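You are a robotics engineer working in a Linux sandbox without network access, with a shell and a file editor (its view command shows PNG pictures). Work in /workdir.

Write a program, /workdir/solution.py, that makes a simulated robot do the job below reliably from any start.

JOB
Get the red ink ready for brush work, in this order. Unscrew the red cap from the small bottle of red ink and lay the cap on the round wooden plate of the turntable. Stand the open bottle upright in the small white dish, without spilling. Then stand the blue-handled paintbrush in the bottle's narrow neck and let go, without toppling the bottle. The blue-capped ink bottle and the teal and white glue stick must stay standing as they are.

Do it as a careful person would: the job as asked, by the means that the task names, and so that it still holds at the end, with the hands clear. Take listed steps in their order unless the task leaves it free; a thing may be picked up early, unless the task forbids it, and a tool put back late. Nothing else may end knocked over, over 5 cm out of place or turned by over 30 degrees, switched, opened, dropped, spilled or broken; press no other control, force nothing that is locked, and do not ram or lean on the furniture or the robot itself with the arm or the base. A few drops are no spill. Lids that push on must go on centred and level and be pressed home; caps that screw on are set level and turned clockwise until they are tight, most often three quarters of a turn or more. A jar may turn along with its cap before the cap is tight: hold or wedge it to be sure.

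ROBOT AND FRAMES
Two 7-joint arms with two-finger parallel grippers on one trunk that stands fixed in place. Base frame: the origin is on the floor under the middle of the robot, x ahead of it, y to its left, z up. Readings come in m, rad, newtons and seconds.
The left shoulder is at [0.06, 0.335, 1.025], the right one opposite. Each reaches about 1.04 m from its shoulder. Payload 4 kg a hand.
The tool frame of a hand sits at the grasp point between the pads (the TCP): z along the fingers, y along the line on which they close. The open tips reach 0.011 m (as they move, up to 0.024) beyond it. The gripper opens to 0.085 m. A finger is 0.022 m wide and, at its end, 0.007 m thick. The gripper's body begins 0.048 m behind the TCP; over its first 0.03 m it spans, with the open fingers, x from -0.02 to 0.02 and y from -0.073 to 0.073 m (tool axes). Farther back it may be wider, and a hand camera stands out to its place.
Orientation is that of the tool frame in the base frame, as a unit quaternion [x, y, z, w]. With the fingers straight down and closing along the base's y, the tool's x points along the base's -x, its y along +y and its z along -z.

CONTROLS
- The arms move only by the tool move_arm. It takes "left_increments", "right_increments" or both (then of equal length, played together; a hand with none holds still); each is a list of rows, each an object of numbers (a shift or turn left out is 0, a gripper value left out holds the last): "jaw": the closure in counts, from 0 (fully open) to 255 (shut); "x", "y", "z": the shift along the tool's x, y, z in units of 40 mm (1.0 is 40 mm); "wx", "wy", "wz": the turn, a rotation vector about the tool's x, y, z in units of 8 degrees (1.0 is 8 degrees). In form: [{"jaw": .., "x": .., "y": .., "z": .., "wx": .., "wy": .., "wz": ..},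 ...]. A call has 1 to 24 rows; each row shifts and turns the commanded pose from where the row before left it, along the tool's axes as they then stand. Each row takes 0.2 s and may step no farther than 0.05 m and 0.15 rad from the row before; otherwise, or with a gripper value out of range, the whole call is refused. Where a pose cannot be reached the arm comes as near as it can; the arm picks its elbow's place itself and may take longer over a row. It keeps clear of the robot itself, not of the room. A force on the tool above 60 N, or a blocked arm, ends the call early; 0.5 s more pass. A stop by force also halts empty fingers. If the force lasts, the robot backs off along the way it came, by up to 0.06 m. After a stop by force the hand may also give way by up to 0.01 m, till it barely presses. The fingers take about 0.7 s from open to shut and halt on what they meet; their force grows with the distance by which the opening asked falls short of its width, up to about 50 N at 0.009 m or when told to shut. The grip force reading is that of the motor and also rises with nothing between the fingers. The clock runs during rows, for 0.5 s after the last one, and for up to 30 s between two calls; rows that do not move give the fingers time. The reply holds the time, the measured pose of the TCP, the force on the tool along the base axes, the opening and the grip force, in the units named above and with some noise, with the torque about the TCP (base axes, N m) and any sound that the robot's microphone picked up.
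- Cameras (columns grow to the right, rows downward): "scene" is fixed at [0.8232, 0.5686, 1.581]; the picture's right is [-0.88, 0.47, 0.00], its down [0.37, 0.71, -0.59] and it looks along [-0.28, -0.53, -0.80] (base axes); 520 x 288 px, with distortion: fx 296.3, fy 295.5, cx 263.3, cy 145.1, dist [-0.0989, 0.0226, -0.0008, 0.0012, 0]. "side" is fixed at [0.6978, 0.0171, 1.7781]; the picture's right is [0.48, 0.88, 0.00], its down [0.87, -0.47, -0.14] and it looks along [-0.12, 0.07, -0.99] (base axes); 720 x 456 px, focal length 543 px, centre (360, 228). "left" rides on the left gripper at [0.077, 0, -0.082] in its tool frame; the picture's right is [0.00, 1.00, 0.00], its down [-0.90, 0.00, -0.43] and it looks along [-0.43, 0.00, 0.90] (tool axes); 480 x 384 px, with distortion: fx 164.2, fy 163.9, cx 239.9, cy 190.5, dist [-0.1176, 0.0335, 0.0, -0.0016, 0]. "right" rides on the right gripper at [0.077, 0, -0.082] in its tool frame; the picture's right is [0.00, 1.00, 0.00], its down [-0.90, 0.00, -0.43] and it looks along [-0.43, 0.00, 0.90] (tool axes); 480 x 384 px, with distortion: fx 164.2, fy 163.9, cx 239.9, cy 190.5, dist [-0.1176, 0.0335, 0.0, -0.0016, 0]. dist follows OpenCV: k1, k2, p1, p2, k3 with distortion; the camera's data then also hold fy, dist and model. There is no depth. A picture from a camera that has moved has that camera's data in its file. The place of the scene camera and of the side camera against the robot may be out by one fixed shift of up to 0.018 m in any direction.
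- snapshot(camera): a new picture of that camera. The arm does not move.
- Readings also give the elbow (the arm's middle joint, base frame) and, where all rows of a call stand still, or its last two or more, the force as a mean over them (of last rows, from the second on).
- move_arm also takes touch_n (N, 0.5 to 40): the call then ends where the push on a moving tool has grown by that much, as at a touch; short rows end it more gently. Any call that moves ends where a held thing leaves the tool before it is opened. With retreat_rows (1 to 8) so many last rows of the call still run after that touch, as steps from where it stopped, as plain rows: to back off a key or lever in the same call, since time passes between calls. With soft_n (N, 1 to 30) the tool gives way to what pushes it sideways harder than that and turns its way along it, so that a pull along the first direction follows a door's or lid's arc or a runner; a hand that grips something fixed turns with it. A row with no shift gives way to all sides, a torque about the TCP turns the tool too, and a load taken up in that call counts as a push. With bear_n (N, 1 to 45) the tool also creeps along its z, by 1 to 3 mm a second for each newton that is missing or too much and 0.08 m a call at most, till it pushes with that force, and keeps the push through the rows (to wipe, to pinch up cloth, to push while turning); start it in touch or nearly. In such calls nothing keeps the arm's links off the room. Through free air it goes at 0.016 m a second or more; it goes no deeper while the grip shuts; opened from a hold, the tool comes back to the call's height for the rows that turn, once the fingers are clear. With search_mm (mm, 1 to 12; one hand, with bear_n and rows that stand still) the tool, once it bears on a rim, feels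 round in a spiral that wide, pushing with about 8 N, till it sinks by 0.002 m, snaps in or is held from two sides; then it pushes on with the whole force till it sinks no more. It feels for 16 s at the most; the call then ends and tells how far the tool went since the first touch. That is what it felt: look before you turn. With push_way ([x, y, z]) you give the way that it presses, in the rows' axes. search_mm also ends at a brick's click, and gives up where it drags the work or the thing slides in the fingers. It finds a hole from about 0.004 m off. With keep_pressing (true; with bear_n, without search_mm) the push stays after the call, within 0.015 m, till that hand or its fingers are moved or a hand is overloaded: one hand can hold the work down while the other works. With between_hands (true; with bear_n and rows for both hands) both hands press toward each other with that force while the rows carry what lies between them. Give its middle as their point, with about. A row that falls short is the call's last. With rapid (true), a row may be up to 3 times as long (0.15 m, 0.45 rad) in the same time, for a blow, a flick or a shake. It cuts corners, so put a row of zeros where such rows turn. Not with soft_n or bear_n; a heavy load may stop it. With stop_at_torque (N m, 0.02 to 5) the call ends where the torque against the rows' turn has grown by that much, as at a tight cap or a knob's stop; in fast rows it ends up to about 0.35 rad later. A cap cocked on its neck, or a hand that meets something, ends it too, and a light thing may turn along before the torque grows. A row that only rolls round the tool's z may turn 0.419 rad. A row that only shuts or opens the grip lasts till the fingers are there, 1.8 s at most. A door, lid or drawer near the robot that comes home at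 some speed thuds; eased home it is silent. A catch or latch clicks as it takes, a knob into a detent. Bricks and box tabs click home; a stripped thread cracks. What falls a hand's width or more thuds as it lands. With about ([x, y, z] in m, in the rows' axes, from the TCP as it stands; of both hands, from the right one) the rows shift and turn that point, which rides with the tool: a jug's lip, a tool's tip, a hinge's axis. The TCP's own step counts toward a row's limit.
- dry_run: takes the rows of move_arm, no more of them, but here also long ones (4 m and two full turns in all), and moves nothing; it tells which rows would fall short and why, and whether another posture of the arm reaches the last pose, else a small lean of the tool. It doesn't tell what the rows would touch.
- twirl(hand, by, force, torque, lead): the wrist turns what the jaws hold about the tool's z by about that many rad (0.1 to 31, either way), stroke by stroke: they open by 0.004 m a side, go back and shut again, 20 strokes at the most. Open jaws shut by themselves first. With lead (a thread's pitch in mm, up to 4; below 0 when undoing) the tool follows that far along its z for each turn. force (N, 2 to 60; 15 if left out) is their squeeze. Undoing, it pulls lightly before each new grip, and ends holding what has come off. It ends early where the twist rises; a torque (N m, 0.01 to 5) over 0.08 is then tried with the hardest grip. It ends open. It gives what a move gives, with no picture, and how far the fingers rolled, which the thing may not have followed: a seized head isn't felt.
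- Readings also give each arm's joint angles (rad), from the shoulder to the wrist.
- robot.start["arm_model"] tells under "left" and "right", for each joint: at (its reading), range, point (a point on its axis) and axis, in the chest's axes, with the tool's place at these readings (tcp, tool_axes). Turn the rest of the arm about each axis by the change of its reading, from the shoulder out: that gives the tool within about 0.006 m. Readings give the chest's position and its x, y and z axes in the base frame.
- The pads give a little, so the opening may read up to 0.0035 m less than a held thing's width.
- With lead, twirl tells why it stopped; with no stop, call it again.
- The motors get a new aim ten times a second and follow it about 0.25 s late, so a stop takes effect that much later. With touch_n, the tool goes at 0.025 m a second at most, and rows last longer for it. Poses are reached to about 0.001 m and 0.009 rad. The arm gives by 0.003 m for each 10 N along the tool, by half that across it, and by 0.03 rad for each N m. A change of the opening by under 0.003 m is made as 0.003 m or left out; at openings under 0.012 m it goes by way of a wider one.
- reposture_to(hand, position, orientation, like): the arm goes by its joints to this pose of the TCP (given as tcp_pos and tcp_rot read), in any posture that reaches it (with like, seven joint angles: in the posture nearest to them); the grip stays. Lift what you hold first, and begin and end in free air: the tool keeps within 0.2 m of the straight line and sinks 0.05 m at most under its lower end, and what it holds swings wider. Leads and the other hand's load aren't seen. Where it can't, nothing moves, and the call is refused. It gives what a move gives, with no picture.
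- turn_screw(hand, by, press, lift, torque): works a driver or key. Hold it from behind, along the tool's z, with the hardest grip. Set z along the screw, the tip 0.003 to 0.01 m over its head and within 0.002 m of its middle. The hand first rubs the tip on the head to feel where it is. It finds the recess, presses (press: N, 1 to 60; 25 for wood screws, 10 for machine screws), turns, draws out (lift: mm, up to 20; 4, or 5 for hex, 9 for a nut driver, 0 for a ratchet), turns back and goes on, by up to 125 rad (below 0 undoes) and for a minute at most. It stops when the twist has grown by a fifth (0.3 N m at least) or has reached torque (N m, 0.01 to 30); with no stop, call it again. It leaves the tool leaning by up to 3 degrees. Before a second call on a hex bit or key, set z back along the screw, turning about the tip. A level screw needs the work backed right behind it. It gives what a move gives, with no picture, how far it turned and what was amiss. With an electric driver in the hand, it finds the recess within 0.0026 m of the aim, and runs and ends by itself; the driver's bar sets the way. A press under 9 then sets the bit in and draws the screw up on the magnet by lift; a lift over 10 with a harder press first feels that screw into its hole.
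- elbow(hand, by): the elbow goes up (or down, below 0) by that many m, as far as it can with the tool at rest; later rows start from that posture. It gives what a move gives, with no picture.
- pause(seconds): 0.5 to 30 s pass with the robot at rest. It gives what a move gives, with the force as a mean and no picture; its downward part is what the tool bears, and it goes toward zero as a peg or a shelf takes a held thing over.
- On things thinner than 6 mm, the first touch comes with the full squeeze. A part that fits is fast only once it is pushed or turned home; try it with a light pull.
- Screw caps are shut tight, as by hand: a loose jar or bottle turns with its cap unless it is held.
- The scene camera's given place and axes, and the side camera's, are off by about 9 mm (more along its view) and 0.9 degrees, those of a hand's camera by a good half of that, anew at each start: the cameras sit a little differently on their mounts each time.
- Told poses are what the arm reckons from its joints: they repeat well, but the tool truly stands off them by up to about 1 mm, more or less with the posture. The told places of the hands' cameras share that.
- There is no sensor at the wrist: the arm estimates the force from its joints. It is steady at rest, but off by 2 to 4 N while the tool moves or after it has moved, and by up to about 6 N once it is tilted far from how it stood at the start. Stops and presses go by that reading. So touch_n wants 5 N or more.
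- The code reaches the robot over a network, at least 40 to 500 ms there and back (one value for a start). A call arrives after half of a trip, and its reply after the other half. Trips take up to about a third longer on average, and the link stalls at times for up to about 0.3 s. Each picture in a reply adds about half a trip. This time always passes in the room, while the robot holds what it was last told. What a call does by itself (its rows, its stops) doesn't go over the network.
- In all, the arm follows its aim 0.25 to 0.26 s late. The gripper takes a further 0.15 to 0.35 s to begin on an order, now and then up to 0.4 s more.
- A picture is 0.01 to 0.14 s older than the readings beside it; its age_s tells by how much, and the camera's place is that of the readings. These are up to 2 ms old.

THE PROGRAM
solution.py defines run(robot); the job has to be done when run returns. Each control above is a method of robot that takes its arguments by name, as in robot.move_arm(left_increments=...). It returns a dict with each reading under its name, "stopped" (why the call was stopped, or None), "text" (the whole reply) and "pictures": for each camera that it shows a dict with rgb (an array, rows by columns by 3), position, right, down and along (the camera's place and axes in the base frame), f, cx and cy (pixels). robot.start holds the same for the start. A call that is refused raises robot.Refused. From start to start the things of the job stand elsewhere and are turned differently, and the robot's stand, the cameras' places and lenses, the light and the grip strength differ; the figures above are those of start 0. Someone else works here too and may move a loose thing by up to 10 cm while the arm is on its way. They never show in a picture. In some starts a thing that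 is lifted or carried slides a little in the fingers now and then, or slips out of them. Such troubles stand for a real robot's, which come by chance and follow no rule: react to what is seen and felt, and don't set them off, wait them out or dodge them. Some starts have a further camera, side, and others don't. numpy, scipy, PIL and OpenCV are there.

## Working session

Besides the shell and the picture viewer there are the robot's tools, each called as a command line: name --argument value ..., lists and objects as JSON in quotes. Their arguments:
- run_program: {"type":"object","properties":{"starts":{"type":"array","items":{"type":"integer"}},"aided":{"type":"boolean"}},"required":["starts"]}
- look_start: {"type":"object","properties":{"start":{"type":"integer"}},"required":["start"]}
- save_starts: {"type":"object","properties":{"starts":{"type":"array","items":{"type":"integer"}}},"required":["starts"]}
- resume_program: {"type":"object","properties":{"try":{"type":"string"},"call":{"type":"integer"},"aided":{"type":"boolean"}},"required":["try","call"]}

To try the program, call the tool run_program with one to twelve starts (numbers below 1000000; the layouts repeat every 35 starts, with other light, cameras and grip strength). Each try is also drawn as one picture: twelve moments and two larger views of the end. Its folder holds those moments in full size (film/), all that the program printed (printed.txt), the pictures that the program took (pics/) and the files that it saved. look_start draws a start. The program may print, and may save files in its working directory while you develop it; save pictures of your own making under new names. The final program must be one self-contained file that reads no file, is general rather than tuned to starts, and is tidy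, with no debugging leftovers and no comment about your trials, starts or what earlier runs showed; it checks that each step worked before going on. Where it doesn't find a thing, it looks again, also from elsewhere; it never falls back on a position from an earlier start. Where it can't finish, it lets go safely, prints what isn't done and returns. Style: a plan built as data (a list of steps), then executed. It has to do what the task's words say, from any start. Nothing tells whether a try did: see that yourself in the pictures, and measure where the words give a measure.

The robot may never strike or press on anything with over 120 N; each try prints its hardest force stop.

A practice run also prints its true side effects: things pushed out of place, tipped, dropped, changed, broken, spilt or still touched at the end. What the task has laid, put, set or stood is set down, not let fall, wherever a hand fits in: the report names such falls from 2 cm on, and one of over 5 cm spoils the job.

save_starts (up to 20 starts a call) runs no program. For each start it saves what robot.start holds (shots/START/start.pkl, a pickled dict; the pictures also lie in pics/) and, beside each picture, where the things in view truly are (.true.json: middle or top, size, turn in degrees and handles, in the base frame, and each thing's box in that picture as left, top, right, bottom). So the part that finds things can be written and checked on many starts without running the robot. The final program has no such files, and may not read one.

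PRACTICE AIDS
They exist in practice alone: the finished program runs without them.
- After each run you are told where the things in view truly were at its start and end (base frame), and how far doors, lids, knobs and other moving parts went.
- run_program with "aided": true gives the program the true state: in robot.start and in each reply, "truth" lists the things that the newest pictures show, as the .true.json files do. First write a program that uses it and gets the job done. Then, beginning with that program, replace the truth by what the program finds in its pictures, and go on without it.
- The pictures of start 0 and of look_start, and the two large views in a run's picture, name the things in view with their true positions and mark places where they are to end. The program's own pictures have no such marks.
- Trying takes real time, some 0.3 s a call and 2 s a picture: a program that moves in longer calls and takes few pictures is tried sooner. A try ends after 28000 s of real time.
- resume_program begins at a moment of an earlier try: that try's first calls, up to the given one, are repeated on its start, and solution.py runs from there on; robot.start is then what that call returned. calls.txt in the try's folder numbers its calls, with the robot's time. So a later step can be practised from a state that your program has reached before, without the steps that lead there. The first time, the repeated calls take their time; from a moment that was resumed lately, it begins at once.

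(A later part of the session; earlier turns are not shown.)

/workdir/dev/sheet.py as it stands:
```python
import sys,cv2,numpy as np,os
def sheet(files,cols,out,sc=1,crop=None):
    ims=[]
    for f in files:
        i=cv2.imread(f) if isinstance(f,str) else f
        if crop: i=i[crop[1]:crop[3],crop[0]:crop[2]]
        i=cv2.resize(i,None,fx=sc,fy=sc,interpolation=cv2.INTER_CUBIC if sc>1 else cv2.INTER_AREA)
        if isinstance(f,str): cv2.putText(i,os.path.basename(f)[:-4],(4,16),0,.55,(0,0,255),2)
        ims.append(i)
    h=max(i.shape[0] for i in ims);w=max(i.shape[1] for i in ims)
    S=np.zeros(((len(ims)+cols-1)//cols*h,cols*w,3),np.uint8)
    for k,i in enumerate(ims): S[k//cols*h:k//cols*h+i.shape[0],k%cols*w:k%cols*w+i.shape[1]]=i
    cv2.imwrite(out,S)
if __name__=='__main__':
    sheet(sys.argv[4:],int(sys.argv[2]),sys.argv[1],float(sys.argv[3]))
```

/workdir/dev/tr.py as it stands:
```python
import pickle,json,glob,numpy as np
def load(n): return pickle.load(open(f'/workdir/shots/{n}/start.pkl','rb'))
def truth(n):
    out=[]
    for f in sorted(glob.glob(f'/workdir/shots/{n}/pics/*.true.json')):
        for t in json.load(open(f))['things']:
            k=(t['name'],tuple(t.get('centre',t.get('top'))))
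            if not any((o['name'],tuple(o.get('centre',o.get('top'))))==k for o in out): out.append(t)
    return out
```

```bash
cd /workdir; cat runs/011*/printed.txt; cat > dev/calib.py <<'E'
import numpy as np,cv2
from scipy.spatial.transform import Rotation as Rot
from scipy.optimize import least_squares
class View:
    def __init__(s,pic,fix=None):
        s.pic=pic;s.rgb=np.asarray(pic['rgb'])
        s.K=np.array([[pic['f'],0,pic['cx']],[0,pic.get('fy',pic['f']),pic['cy']],[0,0,1.]])
        s.dist=np.array(pic.get('dist',np.zeros(5)),float);s.mount(np.zeros(6) if fix is None else fix)
    def mount(s,fix):
        told=np.column_stack([s.pic[k] for k in('right','down','along')])
        s.eye=np.array(s.pic['position'])+told@fix[:3];s.axes=told@Rot.from_rotvec(fix[3:]).as_matrix()
    def project(s,X):
        d=(np.asarray(X,float)-s.eye)@s.axes;z=np.maximum(d[...,2],1e-4);x,y=d[...,0]/z,d[...,1]/z
        k1,k2,p1,p2,k3=s.dist;r2=x*x+y*y;g=1+k1*r2+k2*r2**2+k3*r2**3
        u=x*g+2*p1*x*y+p2*(r2+2*x*x);v=y*g+p1*(r2+2*y*y)+2*p2*x*y
        return np.clip(np.stack([s.K[0,0]*u+s.K[0,2],s.K[1,1]*v+s.K[1,2]],-1),-1e4,1e4)
    def rays(s,px):
        n=cv2.undistortPointsIter(np.asarray(px,float).reshape(-1,1,2),s.K,s.dist,None,None,(cv2.TERM_CRITERIA_COUNT,20,0))[:,0]
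        return np.c_[n,np.ones(len(n))]@s.axes.T
    def on_plane(s,px,z):
        d=s.rays(px);return s.eye+d*((z-s.eye[2])/d[:,2])[:,None]
def grain(v,table,xs,ys):
    X=np.stack(np.broadcast_arrays(xs[:,None],ys[None,:],table),-1)
    m=v.project(X).astype(np.float32)
    g=np.log(v.rgb.astype(np.float32).mean(2)+10)
    flat=cv2.remap(g,m[...,0],m[...,1],cv2.INTER_CUBIC)
    d=X-v.eye;ok=(cv2.remap(np.ones_like(g),m[...,0],m[...,1],cv2.INTER_NEAREST)>0)&(-d[...,2]>.5*np.linalg.norm(d,axis=-1))
    own=np.zeros(g.shape,np.uint8);dark=(v.rgb.max(2)<110).astype(np.uint8)
    n,lab=cv2.connectedComponents(dark);own=np.isin(lab,np.setdiff1d(lab[-1],[0])).astype(np.uint8)
    own=cv2.dilate(own,np.ones((13,13),np.uint8))
    ok&=cv2.remap(own,m[...,0],m[...,1],cv2.INTER_NEAREST)==0
    return cv2.GaussianBlur(flat,(0,0),1.2)-cv2.GaussianBlur(flat,(0,0),5),ok
def matches(views,table,reach,cell=.0015,half=14):
    c=np.mean([v.eye for v in views],0);xs=c[0]+np.arange(-.3,.4,cell);ys=c[1]+np.arange(-.4,.4,cell)
    G=[grain(v,table,xs,ys) for v in views];out=[];m=half+reach
    for a in range(len(views)):
        for b in range(a):
            ok=cv2.erode((G[a][1]&G[b][1]).astype(np.uint8),np.ones((2*half+9,)*2,np.uint8))
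            for i in range(m,len(xs)-m,half):
                for j in range(m,len(ys)-m,half):
                    if not ok[i,j]:continue
                    s=cv2.matchTemplate(G[b][0][i-m:i+m+1,j-m:j+m+1],G[a][0][i-half:i+half+1,j-half:j+half+1],cv2.TM_CCOEFF_NORMED)
                    u,w=np.unravel_index(s.argmax(),s.shape)
                    if s[u,w]<.7 or min(u,w)==0 or max(u,w)==2*reach:continue
                    q=s[u-1:u+2,w-1:w+2].astype(float);x=(q[0,0]+q[2,2]-q[0,2]-q[2,0])/4
                    H=-np.array([[q[0,1]-2*q[1,1]+q[2,1],x],[x,q[1,0]-2*q[1,1]+q[1,2]]])
                    if np.linalg.eigvalsh(H)[0]<.005:continue
                    d=np.array([u,w])-reach+np.linalg.solve(H,[(q[2,1]-q[0,1])/2,(q[1,2]-q[1,0])/2])
                    P=np.array([xs[i],ys[j],table])
                    out.append((a,b,views[a].project(P),views[b].project(P+np.r_[d*cell,0]),np.linalg.cholesky(H/.15).T))
    return out
def calibrate(pics,table,verbose=0):
    views=[View(p) for p in pics];x=np.r_[np.zeros(6),table]
    for reach,scale in((14,3),(5,1),(3,.6)):
        M=matches(views,x[6],reach)
        A,B,pa,pb,W=(np.array(k) for k in zip(*M))
        def res(x):
            d=np.zeros((len(A),2))
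            for k,v in enumerate(views):
                v.mount(x[:6])
                if (A==k).any():d[A==k]+=v.on_plane(pa[A==k],x[6])[:,:2]
                if (B==k).any():d[B==k]-=v.on_plane(pb[B==k],x[6])[:,:2]
            return np.r_[np.einsum('nij,nj->ni',W,d).ravel()*1000,x[:6]/.02]
        r=least_squares(res,x,loss='cauchy',f_scale=scale,x_scale=.01);x=r.x;res(x)
        if verbose:print('  ',len(M),np.round(x*1000,1),np.round(np.median(abs(r.fun)),2),np.mean(abs(r.fun)<1).round(2))
    return x,views,len(M),np.median(abs(r.fun))
E
cat > dev/t1.py <<'E'
import sys; sys.path.insert(0,'dev')
from calib import *; import pickle,glob,time
from tr import truth
np.set_printoptions(suppress=True,precision=1,linewidth=150)
for f in sorted(glob.glob('runs/011*/cal.pkl')):
    st,L=pickle.load(open(f,'rb'));n=int(f.split('start')[1].split('/')[0])
    red=max((t['centre'] for t in truth(n) if t['name']=='ink bottle'),key=lambda c:c[1])
    for h in('right','left'):
        t=time.time();x,V,m,r=calibrate([l[1] for l in L if l[0]==h],.755)
        errs=[]
        for v in V:
            I=v.rgb.astype(float)+8;s=np.log(I[...,0]/I[...,1])-np.log(I[...,1]/I[...,2])
            p=v.project(np.r_[red[:2],.809])
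            if not(10<p[0]<470 and 10<p[1]<215):continue
            k,lab,stt,c=cv2.connectedComponentsWithStats((s>.6).astype(np.uint8));l=lab[int(p[1]),int(p[0])]
            a=np.linspace(0,6.283,40);ring=np.c_[.016*np.cos(a),.016*np.sin(a),0*a]
            hull=cv2.convexHull(v.project(np.r_[ring+np.r_[red[:2],.809],ring+np.r_[red[:2],.796]]).astype(np.float32));M=cv2.moments(hull)
            if l:errs.append(np.round((v.on_plane(c[l],.8)-v.on_plane([M['m10']/M['m00'],M['m01']/M['m00']],.8))[0,:2]*1000,1).tolist())
        print(n,h,x*1000,m,round(r,2),round(time.time()-t,1),errs)
E
python3 dev/t1.py; cd runs/011_start2/pics;  python3 /workdir/dev/sheet.py /workdir/dev/a.png 5 .8 $(ls *.png | grep -v "^000")
```

```text
1 right [  1.7  -0.4   1.1  -5.5   2.4   6.9 750.9] 1681 0.3 2.3 [[-0.0, -1.4], [-0.3, -1.5], [-0.4, -1.4]]
1 left [ -2.8   1.    4.8   3.    1.9   1.8 751.1] 501 0.23 1.8 []
10 right [ -5.6   4.    2.4  -4.7   9.5  -8.7 753.3] 1485 0.37 2.2 [[-1.5, -3.0], [-0.6, -5.9]]
10 left [ -1.7   2.   -6.8  -4.3  13.   -1.6 752.7] 268 0.27 1.3 [[-0.2, 2.9]]
13 right [  1.5   6.1   7.6   8.8  -5.8   4.2 751. ] 1682 0.23 2.3 [[-2.2, -1.6], [-2.0, -1.6], [-2.1, -1.7]]
13 left [ -0.8   0.9  12.2   1.7  -2.1  -1.1 751.1] 649 0.22 2.2 []
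2 right [  6.2  -0.2  13.3  -7.5  -0.1 -10.7 749.9] 1656 0.36 3.0 [[-1.4, -0.1], [-1.3, -0.2]]
2 left [  0.   -2.1   6.9  10.9  -5.2   4.2 750.4] 744 0.28 3.1 []
5 right [  1.9  -1.8  -4.5   4.1   9.5   9.  751.1] 1542 0.26 2.7 [[-2.6, -3.9], [-2.6, -1.8], [-2.4, -1.5]]
5 left [  8.6   5.3   1.5  -4.8   1.7   0.8 751. ] 728 0.28 2.4 []
8 right [  7.9  -0.2  -3.5  -2.7  -3.5  -4.4 750.1] 1558 0.36 3.0 [[1.4, -1.0], [1.1, -0.7], [1.2, -1.1]]
8 left [  2.4   3.3  10.4  -9.   -3.7   8.2 751.1] 715 0.31 2.7 []
```

View /workdir/dev/a.png

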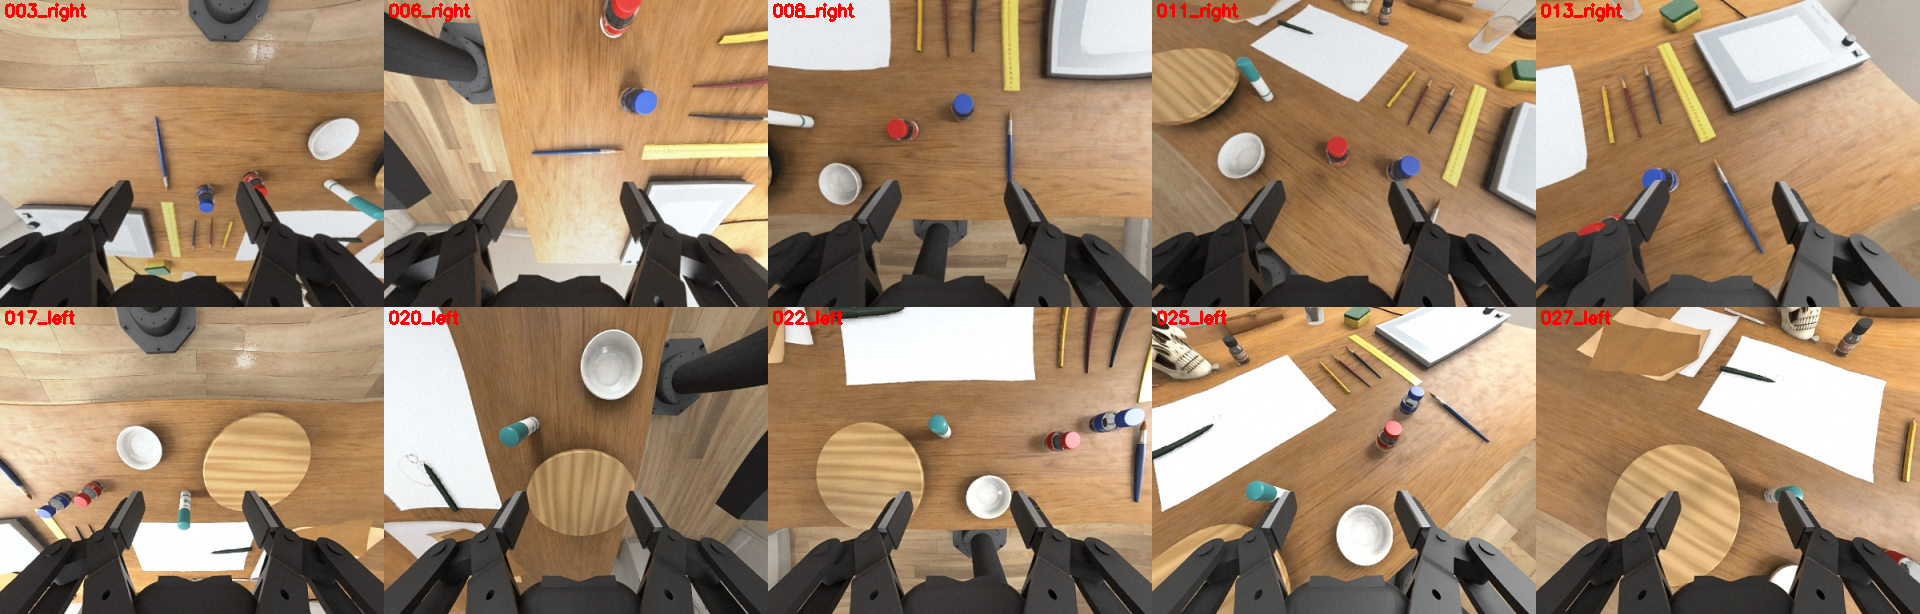

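```bash
cd /workdir; cat > dev/t2.py <<'E'
import sys; sys.path.insert(0,'dev')
from calib import *; import pickle,glob,time
np.set_printoptions(suppress=True,precision=1,linewidth=170)
for f in sorted(glob.glob('runs/011*/cal.pkl'))[1:4]:
    st,L=pickle.load(open(f,'rb'))
    for h in('right','left'):
        print(f[5:16],h,[(R.T@(p['position']-t)*1000).round(1).tolist() for hh,p,(t,R),_ in L if hh==h],[p['age_s'] for hh,p,_,_ in L if hh==h])
        print('      ',[np.degrees(Rot.from_matrix(R.T@np.column_stack([p[k] for k in('right','down','along')])).as_euler('zyx')).round(1).tolist() for hh,p,(t,R),_ in L if hh==h])
E
python3 dev/t2.py
```

```text
011_start10 right [[77.6, -1.8, -80.2], [75.2, -0.7, -80.2], [76.5, 1.2, -80.9], [75.4, 1.9, -82.0], [76.4, 1.8, -81.0]] [0.022, 0.037, 0.049, 0.051, 0.034]
       [[89.9, -25.6, 0.0], [89.9, -25.6, -0.0], [89.9, -25.5, -0.2], [90.0, -25.4, 0.1], [89.9, -25.3, -0.0]]
011_start10 left [[77.6, 0.1, -81.4], [77.2, 0.6, -81.3], [76.3, 1.2, -81.0], [76.4, 1.2, -81.3], [76.6, 0.5, -81.8]] [0.034, 0.05, 0.025, 0.044, 0.034]
       [[90.0, -25.7, 0.2], [90.1, -25.5, 0.1], [90.0, -25.5, 0.0], [90.0, -25.4, -0.1], [90.1, -25.4, 0.0]]
011_start13 right [[77.9, -0.5, -80.9], [76.1, -1.3, -81.1], [76.0, 0.5, -81.3], [76.3, -0.4, -81.6], [76.2, 1.2, -81.2]] [0.038, 0.038, 0.052, 0.039, 0.031]
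       [[90.1, -25.4, 0.0], [90.0, -25.5, 0.0], [90.0, -25.5, -0.1], [90.1, -25.6, 0.2], [89.9, -25.6, -0.1]]
011_start13 left [[77.7, 0.2, -80.4], [77.0, 0.9, -81.5], [76.1, 0.4, -81.5], [76.7, -0.1, -81.7], [76.9, -0.3, -81.8]] [0.042, 0.056, 0.026, 0.05, 0.052]
       [[90.0, -25.3, 0.1], [90.2, -25.4, 0.0], [90.1, -25.5, -0.0], [89.9, -25.6, -0.1], [90.1, -25.5, -0.0]]
011_start2/ right [[78.3, 1.3, -81.2], [77.4, -0.8, -81.5], [75.8, -1.5, -81.4], [76.2, -1.3, -80.6], [76.2, -0.5, -82.6]] [0.037, 0.041, 0.042, 0.041, 0.042]
       [[90.0, -25.5, 0.1], [90.0, -25.4, -0.1], [90.0, -25.6, -0.0], [90.2, -25.6, 0.1], [90.1, -25.4, -0.2]]
011_start2/ left [[77.7, 0.6, -80.9], [76.4, -0.1, -81.5], [77.0, -0.2, -81.3], [76.9, -0.7, -81.3], [77.1, -0.9, -81.0]] [0.052, 0.023, 0.028, 0.036, 0.021]
       [[90.1, -25.5, 0.1], [90.1, -25.5, 0.1], [90.1, -25.5, 0.0], [90.0, -25.6, -0.0], [90.0, -25.6, -0.1]]
```

```bash
cd /workdir; python3 - <<'E'
s=open('dev/t1.py').read()
s=s.replace("calibrate([l[1] for l in L if l[0]==h],.755)","calibrate([viatool(l) for l in L if l[0]==h],.755)")
s=s.replace("for f in sorted","""def viatool(l):
    t,R=l[2];a=np.radians(25.5);p=dict(l[1]);p['position']=t+R@[.0767,0,-.0813]
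    p['right']=R@[0,1,0];p['down']=R@[-np.cos(a),0,-np.sin(a)];p['along']=R@[-np.sin(a),0,np.cos(a)];return p
for f in sorted""")
open('dev/t1b.py','w').write(s)
E
python3 dev/t1b.py
```

```text
1 right [  1.7  -0.6   1.9  -5.2   2.4   5.3 751.2] 1671 0.38 2.9 [[0.3, 0.1], [-0.1, -1.4], [-0.8, 0.1]]
1 left [ -2.6   1.6   6.    4.7   1.7   1.8 751.5] 487 0.41 2.4 []
10 right [ -6.2   3.5   1.8  -4.8  10.9 -10.8 753.6] 1403 0.33 2.4 [[-1.0, -0.0], [-0.4, -3.4]]
10 left [ -0.5   3.   -5.3  -1.6   9.9  -9.  752.2] 267 0.39 1.2 [[0.3, 4.7]]
13 right [  0.6   6.4   6.5   8.7  -3.9   3.7 754.2] 1620 0.44 2.1 [[-0.3, 0.7], [-2.0, 0.7], [-1.3, -1.6]]
13 left [ -1.3   1.6  12.2   5.2  -0.4   0.  752.6] 647 0.3 1.9 []
2 right [  6.9   0.4  13.8  -6.7  -1.6  -6.3 751.9] 1607 0.42 2.2 [[-0.2, -2.1], [0.2, -1.7]]
2 left [ -0.4  -1.7   5.6  12.1  -5.4   6.  753.1] 750 0.33 2.4 []
5 right [  1.4  -0.7  -4.9   5.4  10.9   5.6 756. ] 1490 0.42 2.5 [[-0.9, -2.8], [-2.1, -1.2], [-1.3, -1.2]]
5 left [  8.6   5.7   1.3  -2.3   0.9   1.1 752.4] 731 0.3 2.3 []
8 right [  7.5  -0.9  -4.3  -4.8  -2.7  -3.7 751.6] 1555 0.36 3.3 [[0.1, -1.0], [-0.3, -0.8], [0.0, -0.5]]
8 left [  1.8   2.9  12.   -8.9  -2.7   8.1 749.7] 717 0.25 2.8 []
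```

```bash
cd /workdir; ls; ls dev runs; cat dev/lib0.py; cat dev/calib.py
```

```text
dev
pics
runs
shots
solution.py
start0
dev:
a.png
calib.py
cam.py
kin.py
lib0.py
s1.png
s2.png
s3.png
sheet.py
t1.py
t1b.py
t2.py
tr.py

runs:
003_start0
004_start0
005_start0
006_start0
007_start0
008_start0
009_start0
010_start0
011_start1
011_start10
011_start13
011_start2
011_start5
011_start8
import numpy as np, pickle, cv2
from scipy.spatial.transform import Rotation as Rot
def frame(z,y):
    z=np.array(z,float);z/=np.linalg.norm(z);y=np.array(y,float);y-=z*(y@z);y/=np.linalg.norm(y)
    return np.column_stack([np.cross(y,z),y,z])
def tilt(heading,lean):
    h=np.radians(heading);l=np.radians(lean)
    return frame([np.cos(h)*np.sin(l),np.sin(h)*np.sin(l),-np.cos(l)],[-np.sin(h),np.cos(h),0])
class B:
    def __init__(s,robot):
        s.r=robot;s.last=robot.start;s.log=[]
    def pose(s,h): return np.array(s.last[h+'_tcp_pos']),Rot.from_quat(s.last[h+'_tcp_rot']).as_matrix()
    def rows(s,h,p1,R1,step=.03,turn=.12,jaw=None):
        p0,R0=s.pose(h);w=Rot.from_matrix(R0.T@R1).as_rotvec();d=np.array(p1)-p0
        n=int(max(1,np.ceil(np.linalg.norm(d)/step),np.ceil(np.linalg.norm(w)/turn)))
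        out=[];R=R0
        for i in range(n):
            v=R.T@d/n/.04;u=np.degrees(w/n)/8
            r=dict(x=v[0],y=v[1],z=v[2],wx=u[0],wy=u[1],wz=u[2])
            if jaw is not None:r['jaw']=jaw
            out.append({k:float(x) for k,x in r.items()});R=R@Rot.from_rotvec(w/n).as_matrix()
        return out
    def go(s,h,p,R,step=.03,turn=.12,jaw=None,**kw):
        rows=s.rows(h,p,R,step,turn,jaw)
        for i in range(0,len(rows),24):
            s.last=s.r.move_arm(**{h+'_increments':rows[i:i+24]},**kw)
            if s.last['stopped']: break
        q,Q=s.pose(h)
        print(h,'go',np.round(p,4),'err',np.round((q-p)*1000,1),np.round(np.degrees(Rot.from_matrix(R.T@Q).as_rotvec()),2),s.last['stopped'],list(s.last.get('pictures',{})),s.last[h+'_joint angles'],s.last[h+'_wrist_force'],s.last['time_s'])
    def jaw(s,h,j):
        s.last=s.r.move_arm(**{h+'_increments':[{'jaw':j}]})
        print(h,'jaw',j,s.last[h+'_grip_width'],s.last[h+'_gripper_force'],s.last[h+'_wrist_force'],s.last['time_s'])
    def snap(s,c):
        r=s.r.snapshot(camera=c);s.log.append(r);return r
import numpy as np,cv2
from scipy.spatial.transform import Rotation as Rot
from scipy.optimize import least_squares
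class View:
    def __init__(s,pic,fix=None):
        s.pic=pic;s.rgb=np.asarray(pic['rgb'])
        s.K=np.array([[pic['f'],0,pic['cx']],[0,pic.get('fy',pic['f']),pic['cy']],[0,0,1.]])
        s.dist=np.array(pic.get('dist',np.zeros(5)),float);s.mount(np.zeros(6) if fix is None else fix)
    def mount(s,fix):
        told=np.column_stack([s.pic[k] for k in('right','down','along')])
        s.eye=np.array(s.pic['position'])+told@fix[:3];s.axes=told@Rot.from_rotvec(fix[3:]).as_matrix()
    def project(s,X):
        d=(np.asarray(X,float)-s.eye)@s.axes;z=np.maximum(d[...,2],1e-4);x,y=d[...,0]/z,d[...,1]/z
        k1,k2,p1,p2,k3=s.dist;r2=x*x+y*y;g=1+k1*r2+k2*r2**2+k3*r2**3
        u=x*g+2*p1*x*y+p2*(r2+2*x*x);v=y*g+p1*(r2+2*y*y)+2*p2*x*y
        return np.clip(np.stack([s.K[0,0]*u+s.K[0,2],s.K[1,1]*v+s.K[1,2]],-1),-1e4,1e4)
    def rays(s,px):
        n=cv2.undistortPointsIter(np.asarray(px,float).reshape(-1,1,2),s.K,s.dist,None,None,(cv2.TERM_CRITERIA_COUNT,20,0))[:,0]
        return np.c_[n,np.ones(len(n))]@s.axes.T
    def on_plane(s,px,z):
        d=s.rays(px);return s.eye+d*((z-s.eye[2])/d[:,2])[:,None]
def grain(v,table,xs,ys):
    X=np.stack(np.broadcast_arrays(xs[:,None],ys[None,:],table),-1)
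    m=v.project(X).astype(np.float32)
    g=np.log(v.rgb.astype(np.float32).mean(2)+10)
    flat=cv2.remap(g,m[...,0],m[...,1],cv2.INTER_CUBIC)
    d=X-v.eye;ok=(cv2.remap(np.ones_like(g),m[...,0],m[...,1],cv2.INTER_NEAREST)>0)&(-d[...,2]>.5*np.linalg.norm(d,axis=-1))
    own=np.zeros(g.shape,np.uint8);dark=(v.rgb.max(2)<110).astype(np.uint8)
    n,lab=cv2.connectedComponents(dark);own=np.isin(lab,np.setdiff1d(lab[-1],[0])).astype(np.uint8)
    own=cv2.dilate(own,np.ones((13,13),np.uint8))
    ok&=cv2.remap(own,m[...,0],m[...,1],cv2.INTER_NEAREST)==0
    return cv2.GaussianBlur(flat,(0,0),1.2)-cv2.GaussianBlur(flat,(0,0),5),ok
def matches(views,table,reach,cell=.0015,half=14):
    c=np.mean([v.eye for v in views],0);xs=c[0]+np.arange(-.3,.4,cell);ys=c[1]+np.arange(-.4,.4,cell)
    G=[grain(v,table,xs,ys) for v in views];out=[];m=half+reach
    for a in range(len(views)):
        for b in range(a):
            ok=cv2.erode((G[a][1]&G[b][1]).astype(np.uint8),np.ones((2*half+9,)*2,np.uint8))
            for i in range(m,len(xs)-m,half):
                for j in range(m,len(ys)-m,half):
                    if not ok[i,j]:continue
                    s=cv2.matchTemplate(G[b][0][i-m:i+m+1,j-m:j+m+1],G[a][0][i-half:i+half+1,j-half:j+half+1],cv2.TM_CCOEFF_NORMED)
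                    u,w=np.unravel_index(s.argmax(),s.shape)
                    if s[u,w]<.7 or min(u,w)==0 or max(u,w)==2*reach:continue
                    q=s[u-1:u+2,w-1:w+2].astype(float);x=(q[0,0]+q[2,2]-q[0,2]-q[2,0])/4
                    H=-np.array([[q[0,1]-2*q[1,1]+q[2,1],x],[x,q[1,0]-2*q[1,1]+q[1,2]]])
                    if np.linalg.eigvalsh(H)[0]<.005:continue
                    d=np.array([u,w])-reach+np.linalg.solve(H,[(q[2,1]-q[0,1])/2,(q[1,2]-q[1,0])/2])
                    P=np.array([xs[i],ys[j],table])
                    out.append((a,b,views[a].project(P),views[b].project(P+np.r_[d*cell,0]),np.linalg.cholesky(H/.15).T))
    return out
def calibrate(pics,table,verbose=0):
    views=[View(p) for p in pics];x=np.r_[np.zeros(6),table]
    for reach,scale in((14,3),(5,1),(3,.6)):
        M=matches(views,x[6],reach)
        A,B,pa,pb,W=(np.array(k) for k in zip(*M))
        def res(x):
            d=np.zeros((len(A),2))
            for k,v in enumerate(views):
                v.mount(x[:6])
                if (A==k).any():d[A==k]+=v.on_plane(pa[A==k],x[6])[:,:2]
                if (B==k).any():d[B==k]-=v.on_plane(pb[B==k],x[6])[:,:2]
            return np.r_[np.einsum('nij,nj->ni',W,d).ravel()*1000,x[:6]/.02]
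        r=least_squares(res,x,loss='cauchy',f_scale=scale,x_scale=.01);x=r.x;res(x)
        if verbose:print('  ',len(M),np.round(x*1000,1),np.round(np.median(abs(r.fun)),2),np.mean(abs(r.fun)<1).round(2))
    return x,views,len(M),np.median(abs(r.fun))
```

```bash
cd /workdir; cat dev/t1.py dev/t1b.py dev/tr.py dev/kin.py dev/sheet.py; cat solution.py
```

```text
import sys; sys.path.insert(0,'dev')
from calib import *; import pickle,glob,time
from tr import truth
np.set_printoptions(suppress=True,precision=1,linewidth=150)
for f in sorted(glob.glob('runs/011*/cal.pkl')):
    st,L=pickle.load(open(f,'rb'));n=int(f.split('start')[1].split('/')[0])
    red=max((t['centre'] for t in truth(n) if t['name']=='ink bottle'),key=lambda c:c[1])
    for h in('right','left'):
        t=time.time();x,V,m,r=calibrate([l[1] for l in L if l[0]==h],.755)
        errs=[]
        for v in V:
            I=v.rgb.astype(float)+8;s=np.log(I[...,0]/I[...,1])-np.log(I[...,1]/I[...,2])
            p=v.project(np.r_[red[:2],.809])
            if not(10<p[0]<470 and 10<p[1]<215):continue
            k,lab,stt,c=cv2.connectedComponentsWithStats((s>.6).astype(np.uint8));l=lab[int(p[1]),int(p[0])]
            a=np.linspace(0,6.283,40);ring=np.c_[.016*np.cos(a),.016*np.sin(a),0*a]
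            hull=cv2.convexHull(v.project(np.r_[ring+np.r_[red[:2],.809],ring+np.r_[red[:2],.796]]).astype(np.float32));M=cv2.moments(hull)
            if l:errs.append(np.round((v.on_plane(c[l],.8)-v.on_plane([M['m10']/M['m00'],M['m01']/M['m00']],.8))[0,:2]*1000,1).tolist())
        print(n,h,x*1000,m,round(r,2),round(time.time()-t,1),errs)
import sys; sys.path.insert(0,'dev')
from calib import *; import pickle,glob,time
from tr import truth
np.set_printoptions(suppress=True,precision=1,linewidth=150)
def viatool(l):
    t,R=l[2];a=np.radians(25.5);p=dict(l[1]);p['position']=t+R@[.0767,0,-.0813]
    p['right']=R@[0,1,0];p['down']=R@[-np.cos(a),0,-np.sin(a)];p['along']=R@[-np.sin(a),0,np.cos(a)];return p
for f in sorted(glob.glob('runs/011*/cal.pkl')):
    st,L=pickle.load(open(f,'rb'));n=int(f.split('start')[1].split('/')[0])
    red=max((t['centre'] for t in truth(n) if t['name']=='ink bottle'),key=lambda c:c[1])
    for h in('right','left'):
        t=time.time();x,V,m,r=calibrate([viatool(l) for l in L if l[0]==h],.755)
        errs=[]
        for v in V:
            I=v.rgb.astype(float)+8;s=np.log(I[...,0]/I[...,1])-np.log(I[...,1]/I[...,2])
            p=v.project(np.r_[red[:2],.809])
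            if not(10<p[0]<470 and 10<p[1]<215):continue
            k,lab,stt,c=cv2.connectedComponentsWithStats((s>.6).astype(np.uint8));l=lab[int(p[1]),int(p[0])]
            a=np.linspace(0,6.283,40);ring=np.c_[.016*np.cos(a),.016*np.sin(a),0*a]
            hull=cv2.convexHull(v.project(np.r_[ring+np.r_[red[:2],.809],ring+np.r_[red[:2],.796]]).astype(np.float32));M=cv2.moments(hull)
            if l:errs.append(np.round((v.on_plane(c[l],.8)-v.on_plane([M['m10']/M['m00'],M['m01']/M['m00']],.8))[0,:2]*1000,1).tolist())
        print(n,h,x*1000,m,round(r,2),round(time.time()-t,1),errs)
import pickle,json,glob,numpy as np
def load(n): return pickle.load(open(f'/workdir/shots/{n}/start.pkl','rb'))
def truth(n):
    out=[]
    for f in sorted(glob.glob(f'/workdir/shots/{n}/pics/*.true.json')):
        for t in json.load(open(f))['things']:
            k=(t['name'],tuple(t.get('centre',t.get('top'))))
            if not any((o['name'],tuple(o.get('centre',o.get('top'))))==k for o in out): out.append(t)
    return out
import numpy as np
from scipy.spatial.transform import Rotation as Rot
def rodr(a,t):
    K=np.array([[0,-a[2],a[1]],[a[2],0,-a[0]],[-a[1],a[0],0]]);return np.eye(3)+np.sin(t)*K+(1-np.cos(t))*K@K
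class Kin:
    def __init__(s,start,h):
        m=start['arm_model'][h];C=np.array(start['chest axes']).T;c=np.array(start['chest position'])
        s.at=np.array(m['at']);s.rng=np.array(m['range']);s.pt=np.array(m['point'])@C.T+c
        s.ax=np.array(m['axis'])@C.T;s.ax/=np.linalg.norm(s.ax,axis=1)[:,None]
        s.tcp=C@m['tcp']+c;s.R=Rot.from_matrix(C@np.array(m['tool_axes']).T).as_matrix();s.side=1 if h=='left' else -1
    def fk(s,q):
        R=np.eye(3);t=np.zeros(3);P=[];A=[]
        for i in range(7):
            P.append(R@s.pt[i]+t);A.append(R@s.ax[i]);r=rodr(s.ax[i],q[i]-s.at[i])
            t=t+R@(s.pt[i]-r@s.pt[i]);R=R@r
        return R@s.tcp+t,R@s.R,np.array(P),np.array(A)
    def ik(s,p,R,q0,it=80,up=.5):
        q=np.array(q0,float)
        for k in range(it):
            t,Q,P,A=s.fk(q)
            e=np.r_[p-t,.3*Rot.from_matrix(R@Q.T).as_rotvec()]
            J=np.vstack([np.cross(A,t-P).T,.3*A.T]);Ji=J.T@np.linalg.inv(J@J.T+1e-4*np.eye(6))
            g=np.zeros(7);g[:3]=np.cross(A[:3],P[3]-P[:3])@np.array([0,.3*s.side,1])
            d=Ji@e+(np.eye(7)-Ji@J)@g*(up if k<it-15 else 0);d*=min(1,.3/max(1e-9,abs(d).max()))
            q=q+d;q[[0,2,4,6]]=(q[[0,2,4,6]]+np.pi)%(2*np.pi)-np.pi
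            q[[1,3,5]]=np.clip(q[[1,3,5]],s.rng[[1,3,5],0]+.03,s.rng[[1,3,5],1]-.03)
        return q,np.linalg.norm(e),P
import sys,cv2,numpy as np,os
def sheet(files,cols,out,sc=1,crop=None):
    ims=[]
    for f in files:
        i=cv2.imread(f) if isinstance(f,str) else f
        if crop: i=i[crop[1]:crop[3],crop[0]:crop[2]]
        i=cv2.resize(i,None,fx=sc,fy=sc,interpolation=cv2.INTER_CUBIC if sc>1 else cv2.INTER_AREA)
        if isinstance(f,str): cv2.putText(i,os.path.basename(f)[:-4],(4,16),0,.55,(0,0,255),2)
        ims.append(i)
    h=max(i.shape[0] for i in ims);w=max(i.shape[1] for i in ims)
    S=np.zeros(((len(ims)+cols-1)//cols*h,cols*w,3),np.uint8)
    for k,i in enumerate(ims): S[k//cols*h:k//cols*h+i.shape[0],k%cols*w:k%cols*w+i.shape[1]]=i
    cv2.imwrite(out,S)
if __name__=='__main__':
    sheet(sys.argv[4:],int(sys.argv[2]),sys.argv[1],float(sys.argv[3]))
import numpy as np, pickle, cv2
from scipy.spatial.transform import Rotation as Rot
def frame(z,y):
    z=np.array(z,float);z/=np.linalg.norm(z);y=np.array(y,float);y-=z*(y@z);y/=np.linalg.norm(y)
    return np.column_stack([np.cross(y,z),y,z])
def tilt(heading,lean):
    h=np.radians(heading);l=np.radians(lean)
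    return frame([np.cos(h)*np.sin(l),np.sin(h)*np.sin(l),-np.cos(l)],[-np.sin(h),np.cos(h),0])
class B:
    def __init__(s,robot):
        s.r=robot;s.last=robot.start;s.log=[]
    def pose(s,h): return np.array(s.last[h+'_tcp_pos']),Rot.from_quat(s.last[h+'_tcp_rot']).as_matrix()
    def rows(s,h,p1,R1,step=.03,turn=.12,jaw=None):
        p0,R0=s.pose(h);w=Rot.from_matrix(R0.T@R1).as_rotvec();d=np.array(p1)-p0
        n=int(max(1,np.ceil(np.linalg.norm(d)/step),np.ceil(np.linalg.norm(w)/turn)))
        out=[];R=R0
        for i in range(n):
            v=R.T@d/n/.04;u=np.degrees(w/n)/8
            r=dict(x=v[0],y=v[1],z=v[2],wx=u[0],wy=u[1],wz=u[2])
            if jaw is not None:r['jaw']=jaw
            out.append({k:float(x) for k,x in r.items()});R=R@Rot.from_rotvec(w/n).as_matrix()
        return out
    def go(s,h,p,R,step=.03,turn=.12,jaw=None,**kw):
        rows=s.rows(h,p,R,step,turn,jaw)
        for i in range(0,len(rows),24):
            s.last=s.r.move_arm(**{h+'_increments':rows[i:i+24]},**kw)
            if s.last['stopped']: break
        q,Q=s.pose(h)
        if np.linalg.norm(q-p)>.004: print(h,'go',np.round(p,4),'err',np.round((q-p)*1000,1),np.round(np.degrees(Rot.from_matrix(R.T@Q).as_rotvec()),2),s.last['stopped'],list(s.last.get('pictures',{})),s.last[h+'_joint angles'],s.last[h+'_wrist_force'],s.last['time_s'])
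    def jaw(s,h,j):
        s.last=s.r.move_arm(**{h+'_increments':[{'jaw':j}]})
        print(h,'jaw',j,s.last[h+'_grip_width'],s.last[h+'_gripper_force'],s.last[h+'_wrist_force'],s.last['time_s'])
    def snap(s,c):
        r=s.r.snapshot(camera=c);s.log.append(r);return r
F=np.diag([-1.,-1,1])
def run(robot):
    b=B(robot);out=[]
    print=lambda *a:None
    def sn(h):
        robot.pause(seconds=.5) if 0 else 0
        r=robot.snapshot(camera=h);out.append((h,r['pictures'][h],b.pose(h),r.get('truth')))
    b.go('left',[.45,.33,1.05],tilt(0,0))
    for h,s in(('right',-1),('left',1)):
        b.go(h,[.60,.2*s,.94],tilt(0,0));sn(h)
        b.go(h,[.66,.22*s,.92],tilt(90*s,0));sn(h)
        b.go(h,[.66,.15*s,.93],tilt(0,20)@F);sn(h)
        b.go(h,[.66,.10*s,.90],tilt(-35*s,45)@F);sn(h)
        b.go(h,[.70,.25*s,.90],tilt(25*s,40)@F);sn(h)
        b.go(h,[.5,.35*s,1.0],tilt(0,25)@F)
    pickle.dump((robot.start,out),open('cal.pkl','wb'))
```

```bash
cd /workdir; python3 dev/sheet.py dev/s1.png 2 1.3 start0/pics/000_scene.png start0/pics/000_side.png start0/pics/000_left.png start0/pics/000_right.png; python3 - <<'E'
import sys; sys.path.insert(0,'dev')
from tr import *
import json
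for t in truth(0): print(json.dumps(t))
st=load(0)
print(st.keys()); print({k:(v if k!='rgb' else v.shape) for k,v in st['pictures']['left'].items()})
E
```

```text
{"name": "ink bottle", "centre": [0.72, -0.05, 0.778], "size": [0.041, 0.041, 0.056], "yaw": -90.0, "tilt": 0, "foot_top_z": [0.75, 0.806]}
{"name": "turntable", "top": [0.65, 0.33, 0.795], "size": [0.156, 0.156], "yaw": -90.0}
{"name": "mixing dish", "centre": [0.69, 0.041, 0.765], "size": [0.09, 0.088, 0.029], "yaw": 109.0, "tilt": 0, "foot_top_z": [0.75, 0.779], "box": [184, 223, 200, 246]}
{"name": "ink brush", "centre": [0.67, -0.26, 0.755], "size": [0.012, 0.012, 0.19], "yaw": -90.0, "tilt": 91, "foot_top_z": [0.745, 0.765], "box": [93, 200, 115, 245]}
{"name": "ink bottle", "centre": [0.76, -0.16, 0.778], "size": [0.041, 0.041, 0.056], "yaw": -90.0, "tilt": 0, "foot_top_z": [0.75, 0.806], "box": [127, 240, 145, 255]}
{"name": "glue stick", "centre": [0.775, 0.354, 0.798], "size": [0.025, 0.024, 0.097], "yaw": -82.0, "tilt": 0, "foot_top_z": [0.75, 0.847], "box": [275, 253, 287, 273]}
{"name": "ink bottle cap", "centre": [0.72, -0.05, 0.803], "size": [0.032, 0.032, 0.013], "yaw": -90.0, "tilt": 0, "foot_top_z": [0.796, 0.809]}
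{"name": "ink bottle cap", "centre": [0.76, -0.16, 0.803], "size": [0.032, 0.032, 0.013], "yaw": -90.0, "tilt": 0, "foot_top_z": [0.796, 0.809], "box": [125, 249, 137, 259]}
{"name": "turntable plate", "centre": [0.65, 0.33, 0.788], "handles": [[0.544, 0.33, 0.788]], "moves": "turns", "axis": [0.0, 0.0, 1.0], "pivot": [0.65, 0.33, 0.75], "now": -0.0, "shut_open": [0.0, 360.0], "box": [242, 196, 313, 255]}
{"name": "model turntable", "centre": [0.65, 0.33, 0.765], "size": [0.15, 0.15, 0.03], "yaw": -90.0, "tilt": 0, "foot_top_z": [0.75, 0.78]}
dict_keys(['stopped', 'text', 'time_s', 'left_tcp_pos', 'left_tcp_rot', 'left_wrist_force', 'left_ft_torque', 'left_grip_width', 'left_gripper_force', 'left_joint angles', 'left_elbow', 'right_tcp_pos', 'right_tcp_rot', 'right_wrist_force', 'right_ft_torque', 'right_grip_width', 'right_gripper_force', 'right_joint angles', 'right_elbow', 'chest position', 'chest axes', 'pictures', 'arm_model'])
{'position': array([0.3301, 0.2131, 1.1844]), 'right': array([ 2.e-04,  1.e+00, -4.e-04]), 'down': array([0.9025, 0.    , 0.4308]), 'along': array([ 4.308e-01, -5.000e-04, -9.025e-01]), 'f': 164.2, 'cx': 239.9, 'cy': 190.5, 'fy': 163.9, 'dist': array([-0.1176,  0.0335,  0.    , -0.0016,  0.    ]), 'model': 'radial', 'age_s': 0.042, 'rgb': (384, 480, 3)}
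```

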